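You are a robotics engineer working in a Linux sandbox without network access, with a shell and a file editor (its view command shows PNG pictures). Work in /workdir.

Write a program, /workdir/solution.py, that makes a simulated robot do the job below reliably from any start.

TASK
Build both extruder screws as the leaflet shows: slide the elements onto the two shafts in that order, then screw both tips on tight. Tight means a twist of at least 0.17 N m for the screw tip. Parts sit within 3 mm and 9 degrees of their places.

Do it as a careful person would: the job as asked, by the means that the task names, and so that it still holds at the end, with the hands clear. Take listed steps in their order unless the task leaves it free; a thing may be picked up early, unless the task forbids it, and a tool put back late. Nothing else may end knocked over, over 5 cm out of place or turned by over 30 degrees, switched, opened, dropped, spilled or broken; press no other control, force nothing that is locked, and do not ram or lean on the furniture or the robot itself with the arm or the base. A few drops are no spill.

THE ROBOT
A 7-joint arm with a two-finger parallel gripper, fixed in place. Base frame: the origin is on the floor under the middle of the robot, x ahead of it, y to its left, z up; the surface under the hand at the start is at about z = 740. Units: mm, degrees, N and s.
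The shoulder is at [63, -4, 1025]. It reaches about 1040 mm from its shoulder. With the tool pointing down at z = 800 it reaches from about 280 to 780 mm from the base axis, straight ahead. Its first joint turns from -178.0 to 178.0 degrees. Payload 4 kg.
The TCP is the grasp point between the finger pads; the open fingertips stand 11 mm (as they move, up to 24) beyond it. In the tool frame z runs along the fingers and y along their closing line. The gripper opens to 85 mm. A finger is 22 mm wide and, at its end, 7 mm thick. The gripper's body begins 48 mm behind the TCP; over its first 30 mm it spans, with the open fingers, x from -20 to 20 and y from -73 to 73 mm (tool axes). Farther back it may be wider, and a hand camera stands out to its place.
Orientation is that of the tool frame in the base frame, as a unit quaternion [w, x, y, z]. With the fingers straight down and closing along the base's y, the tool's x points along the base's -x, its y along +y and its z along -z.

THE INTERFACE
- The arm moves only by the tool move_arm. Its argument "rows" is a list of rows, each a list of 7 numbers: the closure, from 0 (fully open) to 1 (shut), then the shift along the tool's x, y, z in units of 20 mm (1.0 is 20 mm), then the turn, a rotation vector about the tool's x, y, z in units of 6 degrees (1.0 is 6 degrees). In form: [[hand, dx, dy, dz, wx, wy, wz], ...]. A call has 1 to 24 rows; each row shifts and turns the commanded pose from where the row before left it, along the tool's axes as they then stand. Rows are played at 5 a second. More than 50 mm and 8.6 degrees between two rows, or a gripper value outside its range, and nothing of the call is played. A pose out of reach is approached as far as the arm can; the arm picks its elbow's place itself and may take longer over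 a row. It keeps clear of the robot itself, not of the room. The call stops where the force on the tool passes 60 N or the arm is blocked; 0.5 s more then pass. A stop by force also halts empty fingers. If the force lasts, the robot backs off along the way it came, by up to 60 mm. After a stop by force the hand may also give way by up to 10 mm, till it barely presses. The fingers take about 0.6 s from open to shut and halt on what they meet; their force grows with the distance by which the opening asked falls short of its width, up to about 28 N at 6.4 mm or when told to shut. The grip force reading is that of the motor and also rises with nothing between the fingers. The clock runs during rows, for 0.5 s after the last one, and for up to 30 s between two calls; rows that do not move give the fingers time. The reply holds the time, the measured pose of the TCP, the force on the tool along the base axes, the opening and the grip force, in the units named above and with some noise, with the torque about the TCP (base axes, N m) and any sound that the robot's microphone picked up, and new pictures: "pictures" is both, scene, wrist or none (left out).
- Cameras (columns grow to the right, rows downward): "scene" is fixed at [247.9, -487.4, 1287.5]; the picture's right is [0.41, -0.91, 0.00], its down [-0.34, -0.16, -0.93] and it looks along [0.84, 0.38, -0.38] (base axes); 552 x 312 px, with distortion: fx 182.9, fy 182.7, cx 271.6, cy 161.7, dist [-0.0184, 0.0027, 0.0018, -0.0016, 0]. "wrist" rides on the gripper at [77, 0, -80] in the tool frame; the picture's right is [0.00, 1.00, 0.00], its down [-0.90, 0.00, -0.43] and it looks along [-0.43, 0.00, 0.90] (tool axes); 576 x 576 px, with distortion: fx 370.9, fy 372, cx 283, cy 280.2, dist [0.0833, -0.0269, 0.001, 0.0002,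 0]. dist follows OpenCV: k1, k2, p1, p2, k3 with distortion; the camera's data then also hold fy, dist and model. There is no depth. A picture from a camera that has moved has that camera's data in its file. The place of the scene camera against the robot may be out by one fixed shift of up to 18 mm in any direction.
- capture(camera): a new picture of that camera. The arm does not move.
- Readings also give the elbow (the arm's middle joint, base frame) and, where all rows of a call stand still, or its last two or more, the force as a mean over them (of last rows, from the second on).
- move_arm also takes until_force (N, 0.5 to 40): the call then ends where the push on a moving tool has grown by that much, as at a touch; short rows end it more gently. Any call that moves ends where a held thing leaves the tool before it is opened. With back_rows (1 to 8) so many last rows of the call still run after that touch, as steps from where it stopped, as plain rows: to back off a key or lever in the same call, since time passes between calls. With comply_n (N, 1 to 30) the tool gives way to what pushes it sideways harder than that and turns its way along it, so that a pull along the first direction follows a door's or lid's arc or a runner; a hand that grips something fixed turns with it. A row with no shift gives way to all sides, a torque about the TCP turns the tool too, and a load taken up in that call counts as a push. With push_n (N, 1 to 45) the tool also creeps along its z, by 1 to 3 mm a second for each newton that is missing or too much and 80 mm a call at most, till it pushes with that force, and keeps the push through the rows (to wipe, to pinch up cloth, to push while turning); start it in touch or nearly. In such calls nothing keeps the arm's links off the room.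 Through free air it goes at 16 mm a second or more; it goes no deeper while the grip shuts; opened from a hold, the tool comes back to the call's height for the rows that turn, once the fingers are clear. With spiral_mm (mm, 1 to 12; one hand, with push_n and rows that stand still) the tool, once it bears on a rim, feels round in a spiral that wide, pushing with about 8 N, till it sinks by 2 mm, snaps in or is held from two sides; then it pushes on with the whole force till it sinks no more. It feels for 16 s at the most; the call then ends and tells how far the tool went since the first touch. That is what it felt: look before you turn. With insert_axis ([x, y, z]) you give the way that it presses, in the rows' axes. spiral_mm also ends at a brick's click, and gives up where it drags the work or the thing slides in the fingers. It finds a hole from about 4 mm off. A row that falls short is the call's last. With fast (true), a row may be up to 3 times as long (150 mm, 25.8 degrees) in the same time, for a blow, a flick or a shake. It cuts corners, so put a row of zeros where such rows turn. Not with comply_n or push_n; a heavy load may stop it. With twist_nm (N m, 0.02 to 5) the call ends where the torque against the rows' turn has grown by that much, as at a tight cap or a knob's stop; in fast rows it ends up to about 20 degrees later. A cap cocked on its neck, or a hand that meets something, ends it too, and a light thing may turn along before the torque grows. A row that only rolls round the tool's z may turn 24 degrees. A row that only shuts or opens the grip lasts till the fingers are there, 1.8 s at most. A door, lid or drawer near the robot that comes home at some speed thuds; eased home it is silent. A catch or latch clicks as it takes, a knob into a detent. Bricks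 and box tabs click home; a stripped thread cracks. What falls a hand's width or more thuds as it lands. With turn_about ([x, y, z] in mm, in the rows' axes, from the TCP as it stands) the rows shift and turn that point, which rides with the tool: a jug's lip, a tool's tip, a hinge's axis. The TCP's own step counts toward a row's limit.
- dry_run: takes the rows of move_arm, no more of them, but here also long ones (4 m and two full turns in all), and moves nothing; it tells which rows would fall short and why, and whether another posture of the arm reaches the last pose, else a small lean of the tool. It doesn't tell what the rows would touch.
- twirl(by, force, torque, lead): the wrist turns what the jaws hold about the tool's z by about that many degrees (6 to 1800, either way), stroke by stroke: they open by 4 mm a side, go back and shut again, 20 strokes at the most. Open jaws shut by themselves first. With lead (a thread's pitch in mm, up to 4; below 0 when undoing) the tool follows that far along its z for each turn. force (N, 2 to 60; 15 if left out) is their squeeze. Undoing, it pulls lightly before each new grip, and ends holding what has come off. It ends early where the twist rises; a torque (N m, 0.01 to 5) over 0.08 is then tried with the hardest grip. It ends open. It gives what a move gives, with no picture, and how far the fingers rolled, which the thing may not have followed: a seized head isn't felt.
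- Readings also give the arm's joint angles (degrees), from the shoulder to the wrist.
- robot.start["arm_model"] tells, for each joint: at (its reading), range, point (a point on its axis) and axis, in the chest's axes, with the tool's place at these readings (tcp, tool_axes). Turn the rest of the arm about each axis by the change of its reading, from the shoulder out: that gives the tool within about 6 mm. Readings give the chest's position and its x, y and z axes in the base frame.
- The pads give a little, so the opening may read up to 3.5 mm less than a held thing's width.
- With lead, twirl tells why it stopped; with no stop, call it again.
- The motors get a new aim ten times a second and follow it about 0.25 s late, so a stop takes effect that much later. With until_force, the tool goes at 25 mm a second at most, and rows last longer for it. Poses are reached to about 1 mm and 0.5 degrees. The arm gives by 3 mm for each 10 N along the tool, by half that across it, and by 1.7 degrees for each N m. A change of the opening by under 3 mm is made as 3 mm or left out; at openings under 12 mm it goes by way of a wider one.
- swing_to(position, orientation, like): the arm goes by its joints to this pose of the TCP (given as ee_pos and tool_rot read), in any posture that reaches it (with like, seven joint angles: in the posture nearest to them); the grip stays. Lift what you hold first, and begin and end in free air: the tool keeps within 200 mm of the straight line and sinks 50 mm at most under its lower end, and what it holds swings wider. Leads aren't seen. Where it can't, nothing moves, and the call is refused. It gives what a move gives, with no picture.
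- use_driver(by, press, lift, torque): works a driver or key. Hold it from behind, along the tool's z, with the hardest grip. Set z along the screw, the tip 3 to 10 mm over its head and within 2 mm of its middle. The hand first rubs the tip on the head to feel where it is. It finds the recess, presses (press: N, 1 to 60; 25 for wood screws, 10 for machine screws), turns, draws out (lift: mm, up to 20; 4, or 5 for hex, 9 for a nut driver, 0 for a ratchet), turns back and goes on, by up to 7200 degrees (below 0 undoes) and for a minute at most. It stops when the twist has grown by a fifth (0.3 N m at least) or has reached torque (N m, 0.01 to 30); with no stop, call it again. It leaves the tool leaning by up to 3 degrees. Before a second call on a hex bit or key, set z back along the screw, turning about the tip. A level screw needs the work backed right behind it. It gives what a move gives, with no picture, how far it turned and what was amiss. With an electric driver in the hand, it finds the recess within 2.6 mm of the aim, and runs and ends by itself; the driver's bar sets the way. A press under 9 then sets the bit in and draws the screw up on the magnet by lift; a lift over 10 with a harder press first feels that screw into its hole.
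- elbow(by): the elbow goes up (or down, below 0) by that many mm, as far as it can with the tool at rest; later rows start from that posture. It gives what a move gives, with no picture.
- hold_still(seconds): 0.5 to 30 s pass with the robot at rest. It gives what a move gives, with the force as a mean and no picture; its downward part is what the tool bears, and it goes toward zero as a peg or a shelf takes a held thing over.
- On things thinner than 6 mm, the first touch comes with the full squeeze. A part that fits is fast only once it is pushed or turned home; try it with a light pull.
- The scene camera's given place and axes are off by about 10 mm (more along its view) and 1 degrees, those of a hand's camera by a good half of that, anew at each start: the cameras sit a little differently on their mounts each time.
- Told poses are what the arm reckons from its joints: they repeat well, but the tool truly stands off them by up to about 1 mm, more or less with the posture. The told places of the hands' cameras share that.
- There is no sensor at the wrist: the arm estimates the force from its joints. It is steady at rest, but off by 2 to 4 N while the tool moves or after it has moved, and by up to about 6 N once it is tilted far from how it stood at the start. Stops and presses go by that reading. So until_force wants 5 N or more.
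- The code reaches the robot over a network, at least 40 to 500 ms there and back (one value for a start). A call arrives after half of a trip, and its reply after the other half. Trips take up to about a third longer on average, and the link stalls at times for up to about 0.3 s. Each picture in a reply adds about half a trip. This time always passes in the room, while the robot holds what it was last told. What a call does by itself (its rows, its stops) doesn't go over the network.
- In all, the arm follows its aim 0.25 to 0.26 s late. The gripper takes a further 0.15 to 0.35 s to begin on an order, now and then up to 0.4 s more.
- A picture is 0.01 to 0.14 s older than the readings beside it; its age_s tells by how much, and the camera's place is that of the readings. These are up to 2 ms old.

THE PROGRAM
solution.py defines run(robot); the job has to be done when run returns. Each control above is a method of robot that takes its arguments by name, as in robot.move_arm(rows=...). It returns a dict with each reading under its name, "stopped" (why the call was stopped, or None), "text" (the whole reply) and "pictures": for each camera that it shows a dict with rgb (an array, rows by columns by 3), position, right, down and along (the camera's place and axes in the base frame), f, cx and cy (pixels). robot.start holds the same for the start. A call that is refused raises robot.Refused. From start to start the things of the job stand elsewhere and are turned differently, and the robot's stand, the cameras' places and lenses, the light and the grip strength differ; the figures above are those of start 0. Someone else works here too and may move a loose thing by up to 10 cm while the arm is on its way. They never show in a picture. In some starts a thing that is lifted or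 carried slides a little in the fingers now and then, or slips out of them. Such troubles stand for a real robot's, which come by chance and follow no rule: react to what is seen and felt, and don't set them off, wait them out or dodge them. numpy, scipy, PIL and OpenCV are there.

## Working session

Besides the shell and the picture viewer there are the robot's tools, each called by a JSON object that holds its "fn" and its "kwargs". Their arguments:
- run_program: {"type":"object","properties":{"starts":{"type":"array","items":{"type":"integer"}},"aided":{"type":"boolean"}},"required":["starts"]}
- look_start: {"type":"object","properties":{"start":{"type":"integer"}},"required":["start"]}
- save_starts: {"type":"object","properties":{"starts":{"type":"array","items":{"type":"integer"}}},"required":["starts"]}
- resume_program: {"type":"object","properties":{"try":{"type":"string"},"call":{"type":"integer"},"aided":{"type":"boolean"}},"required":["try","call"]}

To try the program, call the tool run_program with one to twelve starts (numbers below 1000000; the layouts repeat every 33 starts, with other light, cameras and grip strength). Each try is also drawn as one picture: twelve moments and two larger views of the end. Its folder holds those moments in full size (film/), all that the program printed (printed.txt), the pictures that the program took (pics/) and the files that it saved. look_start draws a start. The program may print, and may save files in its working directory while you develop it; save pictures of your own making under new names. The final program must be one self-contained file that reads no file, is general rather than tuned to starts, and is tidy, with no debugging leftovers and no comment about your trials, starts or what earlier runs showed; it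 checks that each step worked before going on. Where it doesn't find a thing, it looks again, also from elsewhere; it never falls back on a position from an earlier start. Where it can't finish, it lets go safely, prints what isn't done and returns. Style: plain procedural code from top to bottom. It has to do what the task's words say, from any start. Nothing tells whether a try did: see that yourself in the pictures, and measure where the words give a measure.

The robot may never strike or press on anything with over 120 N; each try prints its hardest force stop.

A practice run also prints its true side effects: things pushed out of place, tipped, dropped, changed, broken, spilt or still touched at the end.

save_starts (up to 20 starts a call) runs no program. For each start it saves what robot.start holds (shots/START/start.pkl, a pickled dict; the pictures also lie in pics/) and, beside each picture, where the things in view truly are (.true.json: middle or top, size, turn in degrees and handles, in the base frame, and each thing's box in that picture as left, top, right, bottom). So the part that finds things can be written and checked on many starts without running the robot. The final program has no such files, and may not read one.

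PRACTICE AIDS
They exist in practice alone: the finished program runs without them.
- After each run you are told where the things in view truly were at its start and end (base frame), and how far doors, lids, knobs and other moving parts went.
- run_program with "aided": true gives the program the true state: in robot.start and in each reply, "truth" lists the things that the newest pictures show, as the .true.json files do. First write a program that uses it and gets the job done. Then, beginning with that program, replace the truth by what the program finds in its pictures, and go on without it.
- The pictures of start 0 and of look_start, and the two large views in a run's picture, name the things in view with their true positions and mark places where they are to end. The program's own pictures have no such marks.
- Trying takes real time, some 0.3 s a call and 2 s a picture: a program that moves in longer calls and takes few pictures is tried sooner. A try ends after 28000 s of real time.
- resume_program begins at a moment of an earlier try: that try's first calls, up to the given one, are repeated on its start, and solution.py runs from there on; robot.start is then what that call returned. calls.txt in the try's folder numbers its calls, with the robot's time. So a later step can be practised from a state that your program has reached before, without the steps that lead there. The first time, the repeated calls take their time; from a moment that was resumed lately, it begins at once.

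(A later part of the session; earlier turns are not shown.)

```bash
cd /workdir && cat src/g_fit.py src/h_plan.py
```

```text
# ---------------------------------------------------------------- measuring one part

def level_patch(w, view, xy, z, reach):
    """The picture about a point as seen from straight above, as slopes of each colour's logarithm per mm."""
    place, _ = camera_pose(view, w.mount)
    pixel = np.linalg.norm(at_height(xy, z) - place) / view.focal[0]
    step = 0.25 if pixel < 0.6 else 0.4
    grid = level_grid(xy, z, step * round((reach + 24) / step), step)
    rgb = cv2.GaussianBlur(sample(view.rgb, project(view, w.mount, grid)), (0, 0), 0.6 * pixel / step)
    slopes = np.array(np.gradient(np.log(rgb + 15), axis=(0, 1)), np.float32) / step * max(1.0, pixel / 0.5)
    roughness = np.sqrt(np.mean(slopes ** 2, axis=-1).sum(0))
    noise = 0.03 + 1.5 * np.median(roughness)
    return SimpleNamespace(xy=xy, points=grid[..., :2], step=step, size=2 * int(reach / step) + 1,
                           camera=place - at_height(xy, z), rgb=rgb, slopes=slopes, noise=noise,
                           roughness=roughness / (roughness + noise),
                           doubled=np.sum((slopes[0] + 1j * slopes[1]) ** 2, axis=-1))


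def rim_scores(patch, angles, length, rims):
    """For each middle within reach, how clearly edges run along rims given as (radius, depth, weight)."""
    step, total = patch.step, 0.0
    offsets = level_grid((0, 0), 0, step * np.ceil(length / 2 / step + 1), step)[..., :2]
    for angle in angles:
        normal, tangent = direction(angle), direction(angle + 90)
        line = np.maximum(1 - np.abs(offsets @ normal) / step, 0) * (np.abs(offsets @ tangent) < length / 2)
        slope = (normal[0] * patch.slopes[0] + normal[1] * patch.slopes[1]).astype(np.float32)
        edge = np.sqrt(np.mean(cv2.filter2D(slope, -1, line / line.sum()) ** 2, axis=-1))
        edge = edge / (edge + patch.noise)
        for radius, depth, weight in rims:
            sunk = depth / (patch.camera[2] + depth)
            for side in (-1, 1):
                offset = side * radius * (1 - sunk) * normal + sunk * patch.camera[:2]
                total = total + weight * window(edge, offset / step, patch.size)
    return total / (2 * len(angles))


def best_middle(patch, scores):
    best = peak(scores)
    return (patch.xy, 0.0) if best is None else (patch.xy + (best[0] - patch.size // 2) * patch.step, best[1])


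def body_points_of(kind, axis):
    """Points whose hull is a part on the bench, about its middle: upright, or lying with its top toward axis."""
    half, around = HEIGHT[kind] / 2, direction(np.arange(0, 360, 15))
    rings = [(12, -half), (12, half - 16), (3, half)] if kind == "tip" else [(13.5, -half), (13.5, half)]
    points = np.vstack([at_height(radius * around, z) for radius, z in rings])
    return points if axis is None else points @ tool_axes(axis, 90).T


def outline_scores(patch, solid, points):
    """For each middle within reach, how well a map of what looks solid fills the outline of the given points."""
    size = len(solid) - patch.size + 1
    outside = np.ones((size, size), np.float32)
    below, height = patch.camera[:2], patch.camera[2]
    corners = below + (points[:, :2] - below) * height / (height - points[:, 2:])
    blot(outside, corners[:, ::-1] / patch.step + size // 2)
    return cv2.matchTemplate(solid.astype(np.float32), 1 - outside, cv2.TM_CCOEFF_NORMED)


def solid_map(patch, kind):
    """How much each point of a patch looks like a part of that kind rather than like the bench."""
    relative = np.log(patch.rgb + 10) - np.log(np.median(patch.rgb[[0, -1]], axis=(0, 1)) + 10)
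    shade = relative.mean(-1)
    if kind == "conveying":
        return np.minimum(np.abs(shade - cv2.GaussianBlur(shade, (0, 0), 1.0 / patch.step)), 0.03)
    if kind == "kneading":
        return np.clip(shade / np.percentile(shade, 5), 0.55, 0.8)
    return np.clip((relative[..., 2] - relative[..., 0]) * (1 if kind == "reverse" else -1), 0, 0.6)


def measure_lying(w, view, kind, xy, reach):
    """Middle and axis of a part that lies on its side near xy, or None if none shows there."""
    patch = level_patch(w, view, xy, TABLE_Z + RADIUS[kind], reach)
    solid = solid_map(patch, kind)
    if kind == "conveying":
        flights = patch.doubled[np.linalg.norm(patch.points - xy, axis=-1) < 14]
        if np.abs(flights.sum()) < 0.3 * np.abs(flights).sum():
            return None
        axes, least = [np.degrees(np.angle(flights.sum())) / 2 - FLIGHT_ANGLE], 0.55
    else:
        standing = body_points_of(kind, None) + [0, 0, HEIGHT[kind] / 2 - RADIUS[kind]]
        axes = np.arange(0.0, 360.0 if kind == "tip" else 180.0, 4.0)
        least = max(0.7, outline_scores(patch, solid, standing).max() - 0.02)
    fits = [(*best_middle(patch, outline_scores(patch, solid, body_points_of(kind, axis))), axis) for axis in axes]
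    middle, score, axis = max(fits, key=lambda fit: fit[1])
    return SimpleNamespace(xy=middle, axis=axis) if score > least else None


def bore_facing(patch, middle):
    """The direction of the bore's flats (modulo 60 degrees), from the edges round its middle."""
    strength = np.clip(9.5 - np.linalg.norm(patch.points - middle, axis=-1), 0, 1) * np.abs(patch.doubled) ** 0.5
    return np.degrees(np.angle(np.sum(strength * np.exp(3j * np.angle(patch.doubled))))) / 6


def flank_strength(w, view, middle, z, lobes):
    """How clearly the two flanks of an oval top face show if its lobes point that way."""
    around = np.arange(-57.0, 58.0, 3.0)
    radius = 10.3 + 0.00094 * around ** 2
    outward = direction(lobes + np.array([[90.0], [270.0]]) + around)
    shade = np.log(cv2.GaussianBlur(view.rgb.mean(-1), (0, 0), 0.6) + 15)
    inside, outside = (sample(shade, project(view, w.mount, at_height(middle + (radius[:, None] + out) * outward, z)))
                       for out in (-0.45, 0.45))
    edge = np.abs(gaussian_filter1d(inside - outside, 2, mode="nearest"))
    return np.mean(edge / (edge + 0.05))


def measure_part(w, view, kind, xy, foot_z, reach):
    """Middle and turn of an upright part within reach (mm) of xy, or None if none shows there."""
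    top_z = foot_z + HEIGHT[kind]
    patch = level_patch(w, view, xy, top_z, reach)
    if kind == "tip":
        outline = body_points_of(kind, None) - [0, 0, HEIGHT[kind] / 2]
        middle, score = best_middle(patch, outline_scores(patch, solid_map(patch, kind), outline))
        return SimpleNamespace(xy=middle, yaw=0.0, certainty=1.0, bore=0.0) if score > 0.75 else None
    face = window(cv2.filter2D(patch.roughness, -1, disc(9, 10, patch.step)), np.zeros(2), patch.size)
    rims = [(BORE_MOUTH, 0, 0.5), (BORE, 1, 0.3), (BORE, HEIGHT[kind], 0.2)]
    facing = bore_facing(patch, xy)
    for _ in range(2):
        middle, score = best_middle(patch, rim_scores(patch, facing + np.array([0, 60, 120]), 6.5, rims) - face)
        facing = bore_facing(patch, middle)
    if score < LEAST_BORE_SCORE[kind]:
        return None
    yaws = facing + np.array([0, 60, 120])
    strengths = np.array([flank_strength(w, view, middle, top_z, yaw + TOP_LOBES.get(kind, 0)) for yaw in yaws])
    certainty = np.ptp(np.sort(strengths)[1:])
    return SimpleNamespace(xy=middle, yaw=yaws[np.argmax(strengths)], certainty=certainty, bore=score)


def is_upside_down(w, view, kind, seen, top_z):
    """Whether the face that shows is an element's foot. Only two kinds have ends that differ."""
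    if kind == "kneading":
        top, foot = (max(flank_strength(w, view, seen.xy, top_z, seen.yaw + lobes + turn) for turn in (0, 60, 120))
                     for lobes in (TOP_LOBES[kind], 0))
        return foot > top
    if kind == "mixing":
        around = np.arange(0.0, 360.0, 2.0)
        teeth = at_height(seen.xy + np.array([12.6, 13.2, 13.8])[:, None, None] * direction(seen.yaw + around), top_z)
        colour = np.log(sample(view.rgb, project(view, w.mount, teeth)) + 10).mean(0)
        return (colour[:, 0] - colour[:, 2]) @ np.sin(np.radians(12 * around)) < 0
    return False


def note_sighting(part, seen):
    """Takes over a new measurement, but keeps the lobes of an earlier one that showed them more clearly."""
    same_flats = part.yaw is not None and abs(wrap(seen.yaw - part.yaw, 60)) < 12
    if same_flats and part.certainty > seen.certainty:
        part.xy, part.yaw = seen.xy, part.yaw + wrap(seen.yaw - part.yaw, 60)
    else:
        part.xy, part.yaw, part.certainty = seen.xy, seen.yaw, seen.certainty


def inspect_part(w, view, part):
    """Measures a loose part. Tells whether it stands or lies on the bench."""
    if ground_z(w, part.xy) > TABLE_Z:
        return False
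    standing = measure_part(w, view, part.kind, part.xy, TABLE_Z, 8)
    lying = None if standing and standing.bore > 0.19 else measure_lying(w, view, part.kind, part.xy, 9)
    if lying:
        part.xy, part.axis, part.yaw = lying.xy, lying.axis, None
        if part.kind == "tip":
            part.top = at_height(direction(part.axis), 0)
    elif standing:
        part.axis = None
        note_sighting(part, standing)
    return bool(lying or standing)


def stands(part):
    return part.axis is None and not part.askew


def new_foot_on_shaft(w, before, after, shaft):
    """The foot height of what has come onto a shaft between two views from one place; None if nothing has."""
    seat, xy = w.stack_top[shaft], w.shafts[shaft]
    zs = np.arange(seat, SHAFT_TOP_Z + 2)
    facing = np.degrees(np.arctan2(after.place[1] - xy[1], after.place[0] - xy[0]))
    ring = xy + 11 * direction(facing + np.arange(-70, 71, 5))
    points = at_height(np.broadcast_to(ring, (len(zs), *ring.shape)), zs[:, None])
    old, new = (sample(cv2.GaussianBlur(view.rgb, (0, 0), 1.5), project(view, w.mount, points)) / table_colour(view)
                for view in (before, after))
    change = np.percentile(np.abs(np.log((new + 0.08) / (old + 0.08))).max(-1), 70, axis=1)
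    # Steel on the steel collar shows faintly, and mostly against the plate behind it.
    least, slack = (0.22, 85) if seat == SEAT_Z else (0.45, 3)
    changed = np.flatnonzero(np.convolve(change > least, np.ones(12), "valid") == 12)
    if not len(changed):
        return None
    return seat if changed[0] < slack else min(zs[changed[0]] + 8, HEX_TOP_Z)


# ---------------------------------------------------------------- choosing how to hold the hand

def box_surface(box, spacing):
    ticks = [np.linspace(low, high, int(np.ceil((high - low) / spacing)) + 1) for low, high in box]
    points = np.stack(np.meshgrid(*ticks, indexing="ij"), -1).reshape(-1, 3)
    return points[np.any(np.isclose(points[:, :, None], np.array(box, float)), axis=(1, 2))]


def finger_points(opening):
    return np.vstack([box_surface(box, 4 if box[2][1] > 0 else 8) for box in finger_boxes(opening)])


def body_points():
    """The gripper's body, the camera and the wrist, in the tool frame."""
    boxes = [((-21, 21), (-40, 40), (-80, -48)), ((-55, -30), (-20, 20), (-127, -78)),
             ((30, 100), (-20, 20), (-122, -78)), ((30, 82), (-46, 46), (-168, -132))]
    ring = 39 * direction(np.arange(0, 360, 15))
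    return np.vstack([box_surface(box, 9) for box in boxes] + [at_height(ring, z) for z in np.arange(-80, -330, -10.0)])


def gap(beside, above):
    """Distance to an upright solid, from the distances beside it and above it."""
    return np.where((beside > 0) & (above > 0), np.hypot(beside, above), np.maximum(beside, above))


def shaft_columns(w, which=(0, 1)):
    shafts = from_frame(w.stand, SHAFTS)
    return [(shafts[i], radius, top) for i in which
            for radius, top in ((17.5, SEAT_Z), (14.5, w.stack_top[i]), (7.0, SHAFT_TOP_Z))]


def neighbour_columns(w, part):
    return [(other.xy, RADIUS[other.kind] + (1 if stands(other) else 5), ground_z(w, other.xy) + 29)
            for other in w.parts if other is not part and np.linalg.norm(other.xy - part.xy) < 180]


def clearance(w, points, columns):
    """Least distance of each set of points from the columns, the plate, the leaflet and the back of the bench."""
    x, y, z = np.moveaxis(points.astype(np.float32), -1, 0)
    u, v = np.moveaxis(np.abs(into_frame(w.stand, points)) - PLATE_HALF, -1, 0)
    least = gap(gap(u, v), z - PLATE_Z)
    if w.leaflet is not None:
        u, v = np.moveaxis(into_frame(w.leaflet, points), -1, 0)
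        least = np.minimum(least, gap(np.abs(v) - LEAFLET_HALF, 0.57 * (z - TABLE_Z) - 0.82 * u) - 3)
        least = np.minimum(least, np.minimum(gap(100 - u, z - 890), 180 - u))
    for xy, radius, top in columns:
        least = np.minimum(least, gap(np.hypot(x - xy[0], y - xy[1]) - radius, z - top))
    return least.min(-1)


def may_lean(w, part):
    """Whether a part is so near to something else that it may be leaning on it."""
    return clearance(w, at_height([part.xy], PART_MIDDLE_Z), neighbour_columns(w, part)) < RADIUS[part.kind] + 3


def reach_cost(place, fingers, least_bend=-30):
    """0 where the arm takes that TCP place and finger direction with ease, inf where it cannot."""
    wrist = place - WRIST_TO_TCP * fingers - SHOULDER
    out, span = np.hypot(wrist[..., 0], wrist[..., 1]), np.linalg.norm(wrist, axis=-1)
    slope = np.arctan2(wrist[..., 2], out)
    upper = slope + np.arccos(np.clip((UPPER_ARM ** 2 + span ** 2 - FOREARM ** 2) / (2 * UPPER_ARM * span), -1, 1))
    fore = slope - np.arccos(np.clip((FOREARM ** 2 + span ** 2 - UPPER_ARM ** 2) / (2 * FOREARM * span), -1, 1))
    along = np.sum(wrist[..., :2] * fingers[..., :2], -1) / out
    bend = np.degrees(np.arctan2(along * np.sin(fore) - fingers[..., 2] * np.cos(fore),
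                                 along * np.cos(fore) + fingers[..., 2] * np.sin(fore)))
    cost = np.maximum(span - 690, 0) / 15 + np.maximum(15 - bend, 0) / 12 + np.maximum(np.degrees(upper) - 78, 0) / 6
    possible = (275 < span) & (span < 728) & (least_bend < bend) & (bend < 112) & (upper < np.radians(87))
    return np.where(possible, cost, np.inf)


def grasp_offset(heading, tilt, back=0.0):
    """From the foot of a part's axis to the TCP that grasps it, with the fingertips just off the bench."""
    cos, sin = direction(tilt)
    return at_height(-(12 * sin + back) * direction(heading), 2 + 24 * cos + 11 * abs(sin))


def pose_costs(xy, foot_z, headings, tilt, back):
    """TCP places, tool axes and reach costs for a part with its foot at one place, for many headings."""
    axes = np.array([tool_axes(h, tilt) for h in headings])
    places = at_height(xy, foot_z) + grasp_offset(headings, tilt, back)
    high = np.array([tool_axes(h, travel_tilt(tilt))[:, 2] for h in headings])
    cost = reach_cost(places, axes[:, :, 2]) + np.maximum(reach_cost(at_height(places, LEAN_Z), axes[:, :, 2]),
                                                          reach_cost(at_height(places, TRAVEL_Z), high, 3))
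    return places, axes, cost + ((headings - azimuth(xy)) / 75) ** 4 / 3


def tightness(room, ample):
    return np.where(room > 0.5, 12 * (np.maximum(ample - room, 0) / ample) ** 2, np.inf)


def clear_grasps(w, part, headings, tilt, back, width):
    """Those of the grasps at the given headings that are clear of everything and within reach, with their costs."""
    foot_z = ground_z(w, part.xy)
    places, axes, cost = pose_costs(part.xy, foot_z, headings, tilt, back)
    ok = np.isfinite(cost) & (np.abs(headings - azimuth(part.xy)) < 140)
    if not ok.any():
        return []
    columns = shaft_columns(w) + neighbour_columns(w, part)
    opening = width + (13 if stands(part) else 19)
    fingers, body = (clearance(w, places[ok, None] + points @ axes[ok].transpose(0, 2, 1), columns)
                     for points in (finger_points(opening), body_points()))
    costs = cost[ok] + tightness(fingers, 9) + tightness(body - 2, 14) + TILTS.get(tilt, 0)
    for failed in part.failed:
        costs += np.maximum(6 - np.hypot(headings[ok] - failed.heading, tilt - failed.tilt) / 6, 0)
    return [SimpleNamespace(kind=part.kind, foot_z=foot_z, heading=heading, tilt=tilt, release_tilt=tilt, back=back,
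                            width=width, opening=opening, cost=cost, direct=False)
            for heading, cost in zip(headings[ok], costs) if np.isfinite(cost)]


def all_round(xy):
    return azimuth(xy) + np.arange(-135.0, 136.0, 5.0)


def upright_grasps(w, part, tables):
    """Grasps for a standing part. One is direct if the part can go from it to the shaft without being set down."""
    options = [option for tilt in TILTS for back in {0.0, 4.0 * (tilt > 20) - 4.0 * (tilt < 0)}
               for option in clear_grasps(w, part, all_round(part.xy), tilt, back, 2 * RADIUS[part.kind])]
    for option in options:
        if part.kind == "tip":
            onward = IMPOSSIBLE if option.tilt else 0.0
        elif option.tilt not in tables:
            onward = IMPOSSIBLE
        elif part.yaw is None:
            onward = tables[option.tilt].costs.min()
        else:
            onward = threading_plan(w, tables[option.tilt], part.kind, part.yaw - option.heading)[0]
        option.direct = onward < DETOUR
        option.cost += min(onward, DETOUR) + abs(option.back) / 4
    return options


def swinging_grasps(w, part, headings, way, back):
    """Grasps after which the fingers are swung by a quarter turn, or nearly so, before they open.

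    way is 1 to raise the end toward the heading, -1 to raise the other and 0 where either will do.
    """
    options = []
    for tilt in TILTS:
        release_tilt = np.clip(tilt + 90 * (way or np.sign(11 - tilt)), -40, 62)
        if abs(release_tilt - tilt) > 60:
            for option in clear_grasps(w, part, headings, tilt, back, 2 * RADIUS[part.kind]):
                option.release_tilt = release_tilt
                option.cost += (90 - abs(release_tilt - tilt)) / 5
                options.append(option)
    return options


def righting_grasps(w, part):
    """Grasps that stand a lying part up."""
    options = []
    for end in (0, 180):
        heading = azimuth(part.xy) + wrap(part.axis + end - azimuth(part.xy))
        way = np.round(direction(heading) @ part.top[:2])
        for option in swinging_grasps(w, part, heading + np.arange(-20, 21, 5), way, 6.0 * way * (part.kind == "tip")):
            option.cost += ((option.heading - heading) / 8) ** 2
            options.append(option)
    return options


def shifting_grasps(w, part):
    """Grasps that hold a part in whatever way, only to take it to a better place."""
    options = [option for tilt in TILTS for back in np.array([0.0, 4.0, 8.0, 11.0]) * (1 if tilt >= 0 else -1)
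               for option in clear_grasps(w, part, all_round(part.xy), tilt, back, 2 * RADIUS[part.kind])]
    for option in options:
        skew = 0.0 if part.axis is None else wrap(option.heading - part.axis, 90)
        option.cost += DETOUR + (skew / 12) ** 2 + (option.back / 3) ** 2
    return options


def threading_table(w, shaft, tilt):
    """For each heading: the cost of lowering an element along a shaft, and how low its foot can be taken."""
    xy, seat = from_frame(w.stand, SHAFTS[shaft]), w.stack_top[shaft]
    headings = azimuth(xy) + np.arange(-120.0, 121.0, 5.0)
    columns = shaft_columns(w, [1 - shaft]) + shaft_columns(w, [shaft])[2:]
    hand = np.vstack([finger_points(42.0)[::3], body_points()])
    depths, costs = np.unique(np.maximum(seat, [836.0, 850.0, 862.0, 878.0, 898.0])), []
    for depth in depths:
        places, axes, cost = pose_costs(xy, depth, headings, tilt, 2.0)
        room = clearance(w, places[:, None] + hand @ axes.transpose(0, 2, 1), columns)
        cost = np.minimum(cost + tightness(room - 3, 8), IMPOSSIBLE)
        costs.append(maximum_filter1d(cost, 3) + (depth - depths[0]) / 8)
    return SimpleNamespace(headings=headings, costs=np.min(costs, axis=0), depths=depths[np.argmin(costs, axis=0)])


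def threading_plan(w, table, kind, turn):
    """Cost, heading and lowest foot height for an element whose lobes are turned that far from the hand's heading."""
    period = 60 if kind == "mixing" else 180
    headings = w.stand[2] + 90 - wrap(turn, period) + period * np.arange(-6, 7)
    costs = np.interp(headings, table.headings, table.costs, left=IMPOSSIBLE, right=IMPOSSIBLE)
    heading = headings[np.argmin(costs)]
    return costs.min(), heading, table.depths[np.argmin(np.abs(table.headings - heading))]


def choose_grasp(w, part, tables):
    if part.askew:
        options = shifting_grasps(w, part)
    elif part.axis is not None:
        options = righting_grasps(w, part) + shifting_grasps(w, part)
    elif part.top[2] < -0.7:
        options = swinging_grasps(w, part, all_round(part.xy), 0, 0.0) + shifting_grasps(w, part)
    else:
        options = upright_grasps(w, part, tables) or shifting_grasps(w, part)
    return min(options, key=lambda option: option.cost, default=None)
```

```bash
cd /workdir && cat src/[a-z]_*.py > solution.py && python3 -m py_compile solution.py && (python3 -m pyflakes solution.py 2>&1 | head) ; awk 'length>120' solution.py | wc -l; grep -n "truth\|open(\|pickle\|print(" solution.py; md5sum solution.py; cp solution.py /tmp/final_cand1.py
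```

```text
python3.13: No module named pyflakes
0
1431:        print(f"Stopped: {trouble}.")
1434:    print("Not done: " + "; ".join(undone) if undone else "Both screws are built and their tips are tight.")
ed45f16ce8317a2b104bda8e5f5e07c4  solution.py
```

{"fn": "run_program", "kwargs": {"starts": [400,401,402,403,404,405,406,407,408,409,410,411]}}

```text
start 400: the program ran to its end; ended at 819 s after 401 calls; force stops 0; side effects: none; picture: runs/049_start400/film.png
truly, at the start (base frame, mm): conveying element middle [641.0, 524.0, 753.0], turned 108.0 degrees; kneading block middle [706.0, 251.0, 750.0], turned -81.0 degrees; reverse element middle [665.0, 340.0, 747.0], turned 37.0 degrees; conveying element middle [590.0, 462.0, 753.0], turned -102.0 degrees; mixing element middle [642.0, 408.0, 748.0], turned -110.0 degrees; kneading block middle [408.0, 273.0, 750.0], turned -148.0 degrees; conveying element middle [670.0, 105.0, 753.0], turned 107.0 degrees; conveying element middle [600.0, 0.0, 753.0], turned -61.0 degrees; reverse element middle [603.0, -158.0, 747.0], turned -63.0 degrees; conveying element middle [608.0, -73.0, 753.0], turned 131.0 degrees; mixing element middle [675.0, -1.0, 748.0], turned 36.0 degrees; kneading block middle [498.0, 55.0, 750.0], turned 90.0 degrees; conveying element middle [476.0, -74.0, 753.0], turned -179.0 degrees; screw tip middle [558.0, 351.0, 754.0], turned 98.0 degrees; screw tip middle [488.0, 225.0, 754.0], turned 49.0 degrees
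truly, at the end (base frame, mm): conveying element middle [590.0, 105.0, 849.0], turned 88.0 degrees; kneading block middle [590.0, 195.0, 812.0], turned -91.0 degrees; reverse element middle [590.0, 105.0, 829.0], turned 89.0 degrees; conveying element middle [590.0, 195.0, 849.0], turned 87.0 degrees; mixing element middle [590.0, 195.0, 870.0], turned 147.0 degrees; kneading block middle [590.0, 105.0, 888.0], turned -94.0 degrees; conveying element middle [590.0, 105.0, 911.0], turned 86.0 degrees; conveying element middle [590.0, 105.0, 789.0], turned -91.0 degrees; kneading block middle [590.0, 195.0, 888.0], turned -94.0 degrees; reverse element middle [590.0, 195.0, 829.0], turned -92.0 degrees; conveying element middle [590.0, 195.0, 789.0], turned 89.0 degrees; mixing element middle [590.0, 105.0, 870.0], turned 28.0 degrees; kneading block middle [590.0, 105.0, 812.0], turned 89.0 degrees; conveying element middle [590.0, 195.0, 911.0], turned 86.0 degrees; screw tip middle [590.0, 195.0, 938.0], turned 150.0 degrees; screw tip middle [590.0, 105.0, 938.0], turned 95.0 degrees
Both screws are built and their tips are tight.

start 401: the program ran to its end; ended at 828 s after 405 calls; force stops 0; side effects: none; picture: runs/049_start401/film.png
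truly, at the start (base frame, mm): conveying element middle [542.0, 368.0, 753.0], turned -86.0 degrees; kneading block middle [689.0, 11.0, 750.0], turned 175.0 degrees; reverse element middle [697.0, 288.0, 747.0], turned -129.0 degrees; conveying element middle [468.0, 140.0, 753.0], turned -38.0 degrees; mixing element middle [616.0, 281.0, 748.0], turned 28.0 degrees; kneading block middle [712.0, 223.0, 750.0], turned -43.0 degrees; conveying element middle [604.0, 416.0, 753.0], turned 80.0 degrees; conveying element middle [425.0, -61.0, 753.0], turned 144.0 degrees; kneading block middle [524.0, -41.0, 750.0], turned 21.0 degrees; reverse element middle [602.0, 8.0, 747.0], turned -151.0 degrees; conveying element middle [635.0, 353.0, 753.0], turned 95.0 degrees; mixing element middle [642.0, -145.0, 748.0], turned -65.0 degrees; kneading block middle [679.0, -235.0, 750.0], turned -127.0 degrees; conveying element middle [686.0, 88.0, 753.0], turned 116.0 degrees; screw tip middle [491.0, 341.0, 754.0], turned 18.0 degrees; screw tip middle [413.0, 131.0, 754.0], turned 58.0 degrees
truly, at the end (base frame, mm): conveying element middle [590.0, 195.0, 911.0], turned -95.0 degrees; kneading block middle [590.0, 195.0, 888.0], turned 85.0 degrees; reverse element middle [590.0, 195.0, 829.0], turned 88.0 degrees; conveying element middle [590.0, 105.0, 911.0], turned -94.0 degrees; mixing element middle [590.0, 105.0, 870.0], turned 147.0 degrees; kneading block middle [590.0, 195.0, 812.0], turned -92.0 degrees; conveying element middle [590.0, 195.0, 789.0], turned 89.0 degrees; conveying element middle [590.0, 105.0, 849.0], turned -91.0 degrees; kneading block middle [590.0, 105.0, 888.0], turned -94.0 degrees; reverse element middle [590.0, 105.0,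 829.0], turned -91.0 degrees; conveying element middle [590.0, 105.0, 789.0], turned 89.0 degrees; mixing element middle [590.0, 195.0, 870.0], turned -33.0 degrees; kneading block middle [590.0, 105.0, 812.0], turned -91.0 degrees; conveying element middle [590.0, 195.0, 849.0], turned 87.0 degrees; screw tip middle [590.0, 195.0, 938.0], turned 61.0 degrees; screw tip middle [590.0, 105.0, 938.0], turned 112.0 degrees
Both screws are built and their tips are tight.

start 402: the program ran to its end; ended at 913 s after 416 calls; force stops 0; side effects: none; picture: runs/049_start402/film.png
truly, at the start (base frame, mm): conveying element middle [671.0, 189.0, 753.0], turned -165.0 degrees; kneading block middle [744.0, 3.0, 750.0], turned 8.0 degrees; reverse element middle [482.0, 12.0, 747.0], turned 26.0 degrees; conveying element middle [593.0, 254.0, 753.0], turned 4.0 degrees; mixing element middle [741.0, 180.0, 748.0], turned 91.0 degrees; kneading block middle [730.0, 286.0, 750.0], turned 167.0 degrees; conveying element middle [697.0, 360.0, 753.0], turned 108.0 degrees; conveying element middle [564.0, -166.0, 753.0], turned -86.0 degrees; kneading block middle [658.0, -190.0, 750.0], turned -106.0 degrees; reverse element middle [549.0, 20.0, 747.0], turned -62.0 degrees; conveying element middle [403.0, -317.0, 753.0], turned -36.0 degrees; mixing element middle [814.0, -138.0, 748.0], turned 142.0 degrees; kneading block middle [560.0, -96.0, 750.0], turned 93.0 degrees; conveying element middle [479.0, -319.0, 753.0], turned 129.0 degrees; screw tip middle [638.0, 135.0, 754.0], turned 157.0 degrees; screw tip middle [592.0, -232.0, 754.0], turned -20.0 degrees
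truly, at the end (base frame, mm): conveying element middle [640.0, -5.0, 849.0], turned 88.0 degrees; kneading block middle [640.0, -5.0, 812.0], turned -90.0 degrees; reverse element middle [640.0, -95.0, 829.0], turned 88.0 degrees; conveying element middle [640.0, -95.0, 789.0], turned 89.0 degrees; mixing element middle [640.0, -5.0, 870.0], turned 90.0 degrees; kneading block middle [640.0, -5.0, 888.0], turned 87.0 degrees; conveying element middle [640.0, -5.0, 911.0], turned 86.0 degrees; conveying element middle [640.0, -95.0, 911.0], turned -94.0 degrees; kneading block middle [640.0, -95.0, 812.0], turned -91.0 degrees; reverse element middle [640.0, -5.0, 829.0], turned -92.0 degrees; conveying element middle [640.0, -95.0, 849.0], turned 88.0 degrees; mixing element middle [640.0, -95.0, 870.0], turned -152.0 degrees; kneading block middle [640.0, -95.0, 888.0], turned 87.0 degrees; conveying element middle [640.0, -5.0, 789.0], turned 86.0 degrees; screw tip middle [640.0, -5.0, 938.0], turned -147.0 degrees; screw tip middle [640.0, -95.0, 938.0], turned 64.0 degrees
Both screws are built and their tips are tight.

start 403: the program ran to its end; ended at 1055 s after 492 calls; force stops 0; side effects: none; picture: runs/049_start403/film.png
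truly, at the start (base frame, mm): conveying element middle [716.0, -132.0, 753.0], turned 42.0 degrees; kneading block middle [741.0, 287.0, 750.0], turned -116.0 degrees; reverse element middle [665.0, 313.0, 747.0], turned 131.0 degrees; conveying element middle [748.0, 159.0, 753.0], turned -134.0 degrees; mixing element middle [484.0, 36.0, 748.0], turned -92.0 degrees; kneading block middle [779.0, -33.0, 750.0], turned 162.0 degrees; conveying element middle [538.0, -44.0, 753.0], turned 117.0 degrees; conveying element middle [551.0, -116.0, 753.0], turned -78.0 degrees; kneading block middle [583.0, -209.0, 750.0], turned -90.0 degrees; reverse element middle [463.0, -185.0, 747.0], turned 19.0 degrees; conveying element middle [687.0, -324.0, 753.0], turned 78.0 degrees; mixing element middle [598.0, 111.0, 748.0], turned 29.0 degrees; kneading block middle [772.0, -142.0, 750.0], turned 74.0 degrees; conveying element middle [548.0, -360.0, 753.0], turned -73.0 degrees; screw tip middle [621.0, 164.0, 754.0], turned -34.0 degrees; screw tip middle [697.0, -267.0, 754.0], turned -28.0 degrees
truly, at the end (base frame, mm): conveying element middle [640.0, -95.0, 911.0], turned -93.0 degrees; kneading block middle [640.0, -5.0, 888.0], turned 87.0 degrees; reverse element middle [640.0, -5.0, 829.0], turned 89.0 degrees; conveying element middle [640.0, -5.0, 849.0], turned 88.0 degrees; mixing element middle [640.0, -5.0, 870.0], turned 147.0 degrees; kneading block middle [640.0, -5.0, 812.0], turned 89.0 degrees; conveying element middle [640.0, -95.0, 849.0], turned 88.0 degrees; conveying element middle [640.0, -95.0, 789.0], turned -90.0 degrees; kneading block middle [640.0, -95.0, 812.0], turned -91.0 degrees; reverse element middle [640.0, -95.0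, 829.0], turned 89.0 degrees; conveying element middle [640.0, -5.0, 911.0], turned 86.0 degrees; mixing element middle [640.0, -95.0, 870.0], turned 28.0 degrees; kneading block middle [640.0, -95.0, 888.0], turned 87.0 degrees; conveying element middle [640.0, -5.0, 789.0], turned -87.0 degrees; screw tip middle [640.0, -5.0, 938.0], turned 25.0 degrees; screw tip middle [640.0, -95.0, 938.0], turned -29.0 degrees
Both screws are built and their tips are tight.

start 404: the program ran to its end; ended at 897 s after 411 calls; force stops 0; side effects: none; picture: runs/049_start404/film.png
truly, at the start (base frame, mm): conveying element middle [492.0, 45.0, 753.0], turned -118.0 degrees; kneading block middle [520.0, 144.0, 750.0], turned 142.0 degrees; reverse element middle [574.0, 224.0, 747.0], turned 69.0 degrees; conveying element middle [382.0, 207.0, 753.0], turned 170.0 degrees; mixing element middle [683.0, 158.0, 748.0], turned 17.0 degrees; kneading block middle [560.0, 362.0, 750.0], turned 15.0 degrees; conveying element middle [557.0, -195.0, 753.0], turned 178.0 degrees; conveying element middle [511.0, -248.0, 753.0], turned 124.0 degrees; kneading block middle [495.0, -38.0, 750.0], turned -14.0 degrees; reverse element middle [540.0, -115.0, 747.0], turned -160.0 degrees; conveying element middle [507.0, -332.0, 753.0], turned -154.0 degrees; mixing element middle [725.0, 70.0, 748.0], turned -26.0 degrees; kneading block middle [715.0, -260.0, 750.0], turned 155.0 degrees; conveying element middle [643.0, -172.0, 753.0], turned -28.0 degrees; screw tip middle [712.0, -47.0, 754.0], turned 80.0 degrees; screw tip middle [661.0, -17.0, 754.0], turned 43.0 degrees
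truly, at the end (base frame, mm): conveying element middle [590.0, 45.0, 911.0], turned -93.0 degrees; kneading block middle [590.0, -45.0, 888.0], turned 86.0 degrees; reverse element middle [590.0, 45.0, 829.0], turned 89.0 degrees; conveying element middle [590.0, -45.0, 911.0], turned -94.0 degrees; mixing element middle [590.0, -45.0, 870.0], turned 87.0 degrees; kneading block middle [590.0, 45.0, 888.0], turned 87.0 degrees; conveying element middle [590.0, 45.0, 849.0], turned 88.0 degrees; conveying element middle [590.0, -45.0, 789.0], turned -91.0 degrees; kneading block middle [590.0, -45.0, 812.0], turned 89.0 degrees; reverse element middle [590.0, -45.0, 829.0], turned -91.0 degrees; conveying element middle [590.0, 45.0, 789.0], turned -90.0 degrees; mixing element middle [590.0, 45.0, 870.0], turned -32.0 degrees; kneading block middle [590.0, 45.0, 812.0], turned 89.0 degrees; conveying element middle [590.0, -45.0, 849.0], turned 88.0 degrees; screw tip middle [590.0, 45.0, 938.0], turned 167.0 degrees; screw tip middle [590.0, -45.0, 938.0], turned 132.0 degrees
Both screws are built and their tips are tight.

start 405: the program ran to its end; ended at 934 s after 431 calls; force stops 0; side effects: none; picture: runs/049_start405/film.png
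truly, at the start (base frame, mm): conveying element middle [637.0, 181.0, 753.0], turned 159.0 degrees; kneading block middle [541.0, -211.0, 750.0], turned 51.0 degrees; reverse element middle [663.0, 98.0, 747.0], turned 79.0 degrees; conveying element middle [487.0, 42.0, 753.0], turned -162.0 degrees; mixing element middle [540.0, -12.0, 748.0], turned -61.0 degrees; kneading block middle [495.0, 213.0, 750.0], turned 102.0 degrees; conveying element middle [717.0, 127.0, 753.0], turned 156.0 degrees; conveying element middle [727.0, -212.0, 753.0], turned 178.0 degrees; kneading block middle [743.0, -40.0, 750.0], turned -152.0 degrees; reverse element middle [776.0, 44.0, 747.0], turned -49.0 degrees; conveying element middle [573.0, 40.0, 753.0], turned 177.0 degrees; mixing element middle [797.0, -95.0, 748.0], turned -154.0 degrees; kneading block middle [649.0, -186.0, 750.0], turned -147.0 degrees; conveying element middle [684.0, -410.0, 753.0], turned 50.0 degrees; screw tip middle [743.0, 336.0, 754.0], turned -151.0 degrees; screw tip middle [794.0, -274.0, 754.0], turned 5.0 degrees
truly, at the end (base frame, mm): conveying element middle [640.0, -5.0, 789.0], turned 88.0 degrees; kneading block middle [640.0, -95.0, 888.0], turned 86.0 degrees; reverse element middle [640.0, -95.0, 829.0], turned 87.0 degrees; conveying element middle [640.0, -5.0, 911.0], turned 84.0 degrees; mixing element middle [640.0, -95.0, 870.0], turned -94.0 degrees; kneading block middle [640.0, -5.0, 812.0], turned 88.0 degrees; conveying element middle [640.0, -95.0, 789.0], turned -91.0 degrees; conveying element middle [640.0, -5.0, 849.0], turned 86.0 degrees; kneading block middle [640.0, -5.0, 888.0], turned 85.0 degrees; reverse element middle [640.0, -5.0, 829.0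], turned -93.0 degrees; conveying element middle [640.0, -95.0, 911.0], turned -95.0 degrees; mixing element middle [640.0, -5.0, 870.0], turned -154.0 degrees; kneading block middle [640.0, -95.0, 812.0], turned -94.0 degrees; conveying element middle [640.0, -95.0, 849.0], turned 86.0 degrees; screw tip middle [640.0, -95.0, 938.0], turned -150.0 degrees; screw tip middle [640.0, -5.0, 938.0], turned 118.0 degrees
Both screws are built and their tips are tight.

start 406: the program ran to its end; ended at 1082 s after 458 calls; force stops 0; side effects: none; picture: runs/049_start406/film.png
truly, at the start (base frame, mm): conveying element middle [711.0, 160.0, 753.0], turned 32.0 degrees; kneading block middle [484.0, 237.0, 750.0], turned 27.0 degrees; reverse element middle [627.0, 203.0, 747.0], turned -120.0 degrees; conveying element middle [596.0, 359.0, 753.0], turned 70.0 degrees; mixing element middle [429.0, 54.0, 748.0], turned 21.0 degrees; kneading block middle [518.0, 398.0, 750.0], turned -70.0 degrees; conveying element middle [542.0, 275.0, 753.0], turned 62.0 degrees; conveying element middle [557.0, -191.0, 753.0], turned 31.0 degrees; kneading block middle [715.0, -1.0, 750.0], turned -81.0 degrees; reverse element middle [691.0, -278.0, 747.0], turned 61.0 degrees; conveying element middle [646.0, -76.0, 753.0], turned 48.0 degrees; mixing element middle [403.0, -25.0, 748.0], turned -29.0 degrees; kneading block middle [720.0, -182.0, 750.0], turned 42.0 degrees; conveying element middle [637.0, 116.0, 753.0], turned -61.0 degrees; screw tip middle [661.0, 419.0, 754.0], turned 173.0 degrees; screw tip middle [625.0, 62.0, 754.0], turned -78.0 degrees
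truly, at the end (base frame, mm): conveying element middle [540.0, 145.0, 789.0], turned -90.0 degrees; kneading block middle [540.0, 145.0, 888.0], turned 86.0 degrees; reverse element middle [540.0, 145.0, 829.0], turned 88.0 degrees; conveying element middle [540.0, 145.0, 849.0], turned -93.0 degrees; mixing element middle [540.0, 145.0, 870.0], turned -93.0 degrees; kneading block middle [540.0, 55.0, 812.0], turned -91.0 degrees; conveying element middle [540.0, 55.0, 911.0], turned 87.0 degrees; conveying element middle [540.0, 55.0, 849.0], turned 89.0 degrees; kneading block middle [540.0, 55.0, 888.0], turned -93.0 degrees; reverse element middle [540.0, 55.0, 829.0], turned 89.0 degrees; conveying element middle [540.0, 145.0, 911.0], turned 86.0 degrees; mixing element middle [540.0, 55.0, 870.0], turned -33.0 degrees; kneading block middle [540.0, 145.0, 812.0], turned 89.0 degrees; conveying element middle [540.0, 55.0, 789.0], turned -91.0 degrees; screw tip middle [540.0, 55.0, 938.0], turned -163.0 degrees; screw tip middle [540.0, 145.0, 938.0], turned 5.0 degrees
Both screws are built and their tips are tight.

start 407: the program ran to its end; ended at 1017 s after 422 calls; force stops 0; side effects: none; picture: runs/049_start407/film.png
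truly, at the start (base frame, mm): conveying element middle [731.0, -5.0, 753.0], turned -97.0 degrees; kneading block middle [491.0, -27.0, 750.0], turned -146.0 degrees; reverse element middle [734.0, 162.0, 747.0], turned -131.0 degrees; conveying element middle [568.0, 285.0, 753.0], turned 90.0 degrees; mixing element middle [495.0, 36.0, 748.0], turned -29.0 degrees; kneading block middle [594.0, 203.0, 750.0], turned -85.0 degrees; conveying element middle [677.0, 147.0, 753.0], turned -77.0 degrees; conveying element middle [543.0, -250.0, 753.0], turned 98.0 degrees; kneading block middle [756.0, -126.0, 750.0], turned -142.0 degrees; reverse element middle [620.0, -154.0, 747.0], turned -175.0 degrees; conveying element middle [632.0, 276.0, 753.0], turned 79.0 degrees; mixing element middle [553.0, -200.0, 748.0], turned 101.0 degrees; kneading block middle [732.0, -241.0, 750.0], turned -61.0 degrees; conveying element middle [691.0, -153.0, 753.0], turned -117.0 degrees; screw tip middle [733.0, 54.0, 754.0], turned 122.0 degrees; screw tip middle [629.0, -266.0, 754.0], turned -179.0 degrees
truly, at the end (base frame, mm): conveying element middle [590.0, 45.0, 789.0], turned -91.0 degrees; kneading block middle [590.0, -45.0, 888.0], turned 87.0 degrees; reverse element middle [590.0, -45.0, 829.0], turned -92.0 degrees; conveying element middle [590.0, -45.0, 911.0], turned 85.0 degrees; mixing element middle [590.0, -45.0, 870.0], turned 87.0 degrees; kneading block middle [590.0, 45.0, 812.0], turned -92.0 degrees; conveying element middle [590.0, -45.0, 849.0], turned -92.0 degrees; conveying element middle [590.0, 45.0, 911.0], turned 86.0 degrees; kneading block middle [590.0, 45.0, 888.0], turned -93.0 degrees; reverse element middle [590.0,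 45.0, 829.0], turned 90.0 degrees; conveying element middle [590.0, -45.0, 789.0], turned 89.0 degrees; mixing element middle [590.0, 45.0, 870.0], turned 148.0 degrees; kneading block middle [590.0, -45.0, 812.0], turned 89.0 degrees; conveying element middle [590.0, 45.0, 849.0], turned -92.0 degrees; screw tip middle [590.0, -45.0, 938.0], turned 166.0 degrees; screw tip middle [590.0, 45.0, 938.0], turned -86.0 degrees
Both screws are built and their tips are tight.

start 408: the program ran to its end; ended at 914 s after 418 calls; force stops 0; side effects: none; picture: runs/049_start408/film.png
truly, at the start (base frame, mm): conveying element middle [693.0, -69.0, 753.0], turned -100.0 degrees; kneading block middle [476.0, 251.0, 750.0], turned 68.0 degrees; reverse element middle [363.0, 228.0, 747.0], turned 78.0 degrees; mixing element middle [432.0, 3.0, 748.0], turned 68.0 degrees; kneading block middle [634.0, 133.0, 750.0], turned -165.0 degrees; conveying element middle [460.0, 88.0, 753.0], turned -121.0 degrees; conveying element middle [574.0, -331.0, 753.0], turned 175.0 degrees; kneading block middle [388.0, 61.0, 750.0], turned -171.0 degrees; reverse element middle [397.0, -144.0, 747.0], turned -130.0 degrees; conveying element middle [608.0, -251.0, 753.0], turned -69.0 degrees; mixing element middle [693.0, 100.0, 748.0], turned -112.0 degrees; kneading block middle [506.0, -290.0, 750.0], turned 62.0 degrees; conveying element middle [611.0, -32.0, 753.0], turned -37.0 degrees; screw tip middle [434.0, -53.0, 754.0], turned 45.0 degrees; screw tip middle [444.0, -407.0, 754.0], turned 86.0 degrees
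truly, at the end (base frame, mm): conveying element middle [540.0, -45.0, 789.0], turned -91.0 degrees; kneading block middle [540.0, 45.0, 812.0], turned -92.0 degrees; reverse element middle [540.0, 45.0, 829.0], turned -92.0 degrees; conveying element middle [540.0, -45.0, 849.0], turned -92.0 degrees; mixing element middle [540.0, -45.0, 870.0], turned 27.0 degrees; kneading block middle [540.0, 45.0, 888.0], turned -94.0 degrees; conveying element middle [540.0, 45.0, 911.0], turned -95.0 degrees; conveying element middle [540.0, 45.0, 849.0], turned 87.0 degrees; kneading block middle [540.0, -45.0, 888.0], turned -94.0 degrees; reverse element middle [540.0, -45.0, 829.0], turned -92.0 degrees; conveying element middle [540.0, 45.0, 789.0], turned -91.0 degrees; mixing element middle [540.0, 45.0, 870.0], turned 146.0 degrees; kneading block middle [540.0, -45.0, 812.0], turned 89.0 degrees; conveying element middle [540.0, -45.0, 911.0], turned 85.0 degrees; screw tip middle [540.0, 45.0, 938.0], turned 157.0 degrees; screw tip middle [540.0, -45.0, 938.0], turned -171.0 degrees
Both screws are built and their tips are tight.

start 409: the program ran to its end; ended at 858 s after 429 calls; force stops 0; side effects: none; picture: runs/049_start409/film.png
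truly, at the start (base frame, mm): conveying element middle [727.0, 248.0, 753.0], turned -126.0 degrees; kneading block middle [622.0, 409.0, 750.0], turned 180.0 degrees; reverse element middle [661.0, 234.0, 747.0], turned 169.0 degrees; conveying element middle [595.0, 202.0, 753.0], turned -13.0 degrees; mixing element middle [412.0, 334.0, 748.0], turned 85.0 degrees; kneading block middle [738.0, 66.0, 750.0], turned -117.0 degrees; conveying element middle [683.0, -168.0, 753.0], turned -104.0 degrees; conveying element middle [791.0, -17.0, 753.0], turned 40.0 degrees; kneading block middle [559.0, -155.0, 750.0], turned -104.0 degrees; reverse element middle [464.0, 89.0, 747.0], turned 50.0 degrees; conveying element middle [801.0, -161.0, 753.0], turned 41.0 degrees; mixing element middle [615.0, -191.0, 748.0], turned -70.0 degrees; kneading block middle [552.0, -79.0, 750.0], turned -167.0 degrees; conveying element middle [732.0, 9.0, 753.0], turned -67.0 degrees; screw tip middle [792.0, 233.0, 754.0], turned 97.0 degrees; screw tip middle [745.0, -123.0, 754.0], turned 178.0 degrees
truly, at the end (base frame, mm): conveying element middle [640.0, 95.0, 849.0], turned 88.0 degrees; kneading block middle [640.0, 95.0, 888.0], turned -94.0 degrees; reverse element middle [640.0, 95.0, 829.0], turned 87.0 degrees; conveying element middle [640.0, 95.0, 911.0], turned 85.0 degrees; mixing element middle [640.0, 5.0, 870.0], turned 28.0 degrees; kneading block middle [640.0, 5.0, 888.0], turned 87.0 degrees; conveying element middle [640.0, 95.0, 789.0], turned -90.0 degrees; conveying element middle [640.0, 5.0, 789.0], turned 89.0 degrees; kneading block middle [640.0, 5.0, 812.0], turned -91.0 degrees; reverse element middle [640.0, 5.0, 829.0], turned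 89.0 degrees; conveying element middle [640.0, 5.0, 849.0], turned 87.0 degrees; mixing element middle [640.0, 95.0, 870.0], turned -33.0 degrees; kneading block middle [640.0, 95.0, 812.0], turned 89.0 degrees; conveying element middle [640.0, 5.0, 911.0], turned -94.0 degrees; screw tip middle [640.0, 95.0, 938.0], turned 125.0 degrees; screw tip middle [640.0, 5.0, 938.0], turned -94.0 degrees
Both screws are built and their tips are tight.

start 410: the program ran to its end; ended at 1149 s after 557 calls; force stops 0; side effects: none; picture: runs/049_start410/film.png
truly, at the start (base frame, mm): conveying element middle [492.0, 148.0, 753.0], turned 89.0 degrees; kneading block middle [682.0, 215.0, 750.0], turned 92.0 degrees; reverse element middle [757.0, 177.0, 747.0], turned -81.0 degrees; conveying element middle [606.0, 142.0, 753.0], turned 8.0 degrees; mixing element middle [524.0, -72.0, 748.0], turned -156.0 degrees; kneading block middle [533.0, 292.0, 750.0], turned -89.0 degrees; conveying element middle [477.0, 47.0, 753.0], turned 175.0 degrees; conveying element middle [549.0, -133.0, 753.0], turned -164.0 degrees; kneading block middle [785.0, -211.0, 750.0], turned 68.0 degrees; reverse element middle [508.0, -9.0, 747.0], turned -77.0 degrees; conveying element middle [536.0, -244.0, 753.0], turned 55.0 degrees; mixing element middle [755.0, -52.0, 748.0], turned 85.0 degrees; kneading block middle [814.0, -269.0, 750.0], turned 15.0 degrees; conveying element middle [668.0, -154.0, 753.0], turned -135.0 degrees; screw tip middle [748.0, 81.0, 754.0], turned -130.0 degrees; screw tip middle [704.0, -228.0, 754.0], turned 133.0 degrees
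truly, at the end (base frame, mm): conveying element middle [640.0, -45.0, 911.0], turned 87.0 degrees; kneading block middle [640.0, 46.0, 812.0], turned 90.0 degrees; reverse element middle [640.0, 45.0, 829.0], turned -93.0 degrees; conveying element middle [640.0, 45.0, 911.0], turned 86.0 degrees; mixing element middle [640.0, -45.0, 870.0], turned 27.0 degrees; kneading block middle [640.0, -45.0, 888.0], turned -92.0 degrees; conveying element middle [640.0, -45.0, 849.0], turned -96.0 degrees; conveying element middle [640.0, 45.0, 849.0], turned 89.0 degrees; kneading block middle [640.0, -45.0, 812.0], turned 89.0 degrees; reverse element middle [640.0, -45.0, 829.0], turned -91.0 degrees; conveying element middle [640.0, 45.0, 789.0], turned 90.0 degrees; mixing element middle [640.0, 45.0, 870.0], turned 87.0 degrees; kneading block middle [640.0, 45.0, 888.0], turned 87.0 degrees; conveying element middle [640.0, -45.0, 789.0], turned -90.0 degrees; screw tip middle [640.0, 45.0, 938.0], turned 30.0 degrees; screw tip middle [640.0, -45.0, 938.0], turned -47.0 degrees
Both screws are built and their tips are tight.

start 411: the program ran to its end; ended at 901 s after 402 calls; force stops 0; side effects: none; picture: runs/049_start411/film.png
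truly, at the start (base frame, mm): conveying element middle [570.0, -4.0, 753.0], turned -141.0 degrees; kneading block middle [611.0, 101.0, 750.0], turned -116.0 degrees; reverse element middle [676.0, 208.0, 747.0], turned 46.0 degrees; conveying element middle [462.0, 246.0, 753.0], turned -143.0 degrees; mixing element middle [636.0, 284.0, 748.0], turned 142.0 degrees; kneading block middle [758.0, 161.0, 750.0], turned -68.0 degrees; conveying element middle [837.0, 18.0, 753.0], turned 60.0 degrees; conveying element middle [686.0, -329.0, 753.0], turned -105.0 degrees; kneading block middle [616.0, -184.0, 750.0], turned 100.0 degrees; reverse element middle [626.0, -25.0, 747.0], turned -62.0 degrees; conveying element middle [828.0, -162.0, 753.0], turned 106.0 degrees; mixing element middle [734.0, -182.0, 748.0], turned -127.0 degrees; kneading block middle [633.0, -250.0, 750.0], turned -166.0 degrees; conveying element middle [774.0, -21.0, 753.0], turned -129.0 degrees; screw tip middle [635.0, -128.0, 754.0], turned 164.0 degrees; screw tip middle [546.0, -238.0, 754.0], turned 3.0 degrees
truly, at the end (base frame, mm): conveying element middle [690.0, 45.0, 789.0], turned -92.0 degrees; kneading block middle [690.0, 45.0, 812.0], turned -92.0 degrees; reverse element middle [690.0, 45.0, 829.0], turned -93.0 degrees; conveying element middle [690.0, 45.0, 849.0], turned 86.0 degrees; mixing element middle [690.0, 45.0, 870.0], turned 27.0 degrees; kneading block middle [690.0, -45.0, 888.0], turned -93.0 degrees; conveying element middle [690.0, -45.0, 789.0], turned 89.0 degrees; conveying element middle [690.0, 45.0, 910.0], turned -96.0 degrees; kneading block middle [690.0, 45.0, 887.0], turned 86.0 degrees; reverse element middle [690.0, -45.0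, 829.0], turned -91.0 degrees; conveying element middle [690.0, -45.0, 849.0], turned 88.0 degrees; mixing element middle [690.0, -45.0, 870.0], turned -153.0 degrees; kneading block middle [690.0, -45.0, 812.0], turned -91.0 degrees; conveying element middle [690.0, -45.0, 911.0], turned -95.0 degrees; screw tip middle [690.0, 45.0, 937.0], turned -143.0 degrees; screw tip middle [690.0, -45.0, 938.0], turned 95.0 degrees
Both screws are built and their tips are tight.
```

```bash
cd /workdir && head -5 runs/049_start410/calls.txt | cut -c1-300; for d in runs/049_start*; do echo "$d thud=$(grep -ci 'thud' $d/calls.txt) left=$(grep -c 'left the tool' $d/calls.txt) torque=$(grep -c 'torque grew' $d/calls.txt) crack=$(grep -ci crack $d/calls.txt)"; done; ls runs/049_start410; tail -12 runs/049_start410/calls.txt | cut -c1-250
```

```text
1 7.7 s swing_to
2 8.7 s move_arm
3 8.8 s capture
4 10.3 s move_arm
5 10.4 s capture
runs/049_start400 thud=0 left=0 torque=0 crack=0
runs/049_start401 thud=0 left=0 torque=0 crack=0
runs/049_start402 thud=0 left=0 torque=0 crack=0
runs/049_start403 thud=0 left=0 torque=0 crack=0
runs/049_start404 thud=0 left=0 torque=0 crack=0
runs/049_start405 thud=0 left=0 torque=0 crack=0
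runs/049_start406 thud=0 left=0 torque=0 crack=0
runs/049_start407 thud=0 left=0 torque=0 crack=0
runs/049_start408 thud=0 left=0 torque=0 crack=0
runs/049_start409 thud=0 left=0 torque=0 crack=0
runs/049_start410 thud=0 left=0 torque=0 crack=0
runs/049_start411 thud=0 left=0 torque=0 crack=0
calls.txt
film
film.png
pics
printed.txt
solution.py
546 1129.5 s move_arm
547 1132.9 s move_arm
548 1136.0 s move_arm
549 1136.8 s move_arm
550 1138.2 s move_arm
551 1140.1 s move_arm
552 1141.3 s move_arm
553 1142.1 s move_arm
554 1143.5 s move_arm
555 1146.7 s move_arm
556 1147.5 s move_arm
557 1148.7 s move_arm
```

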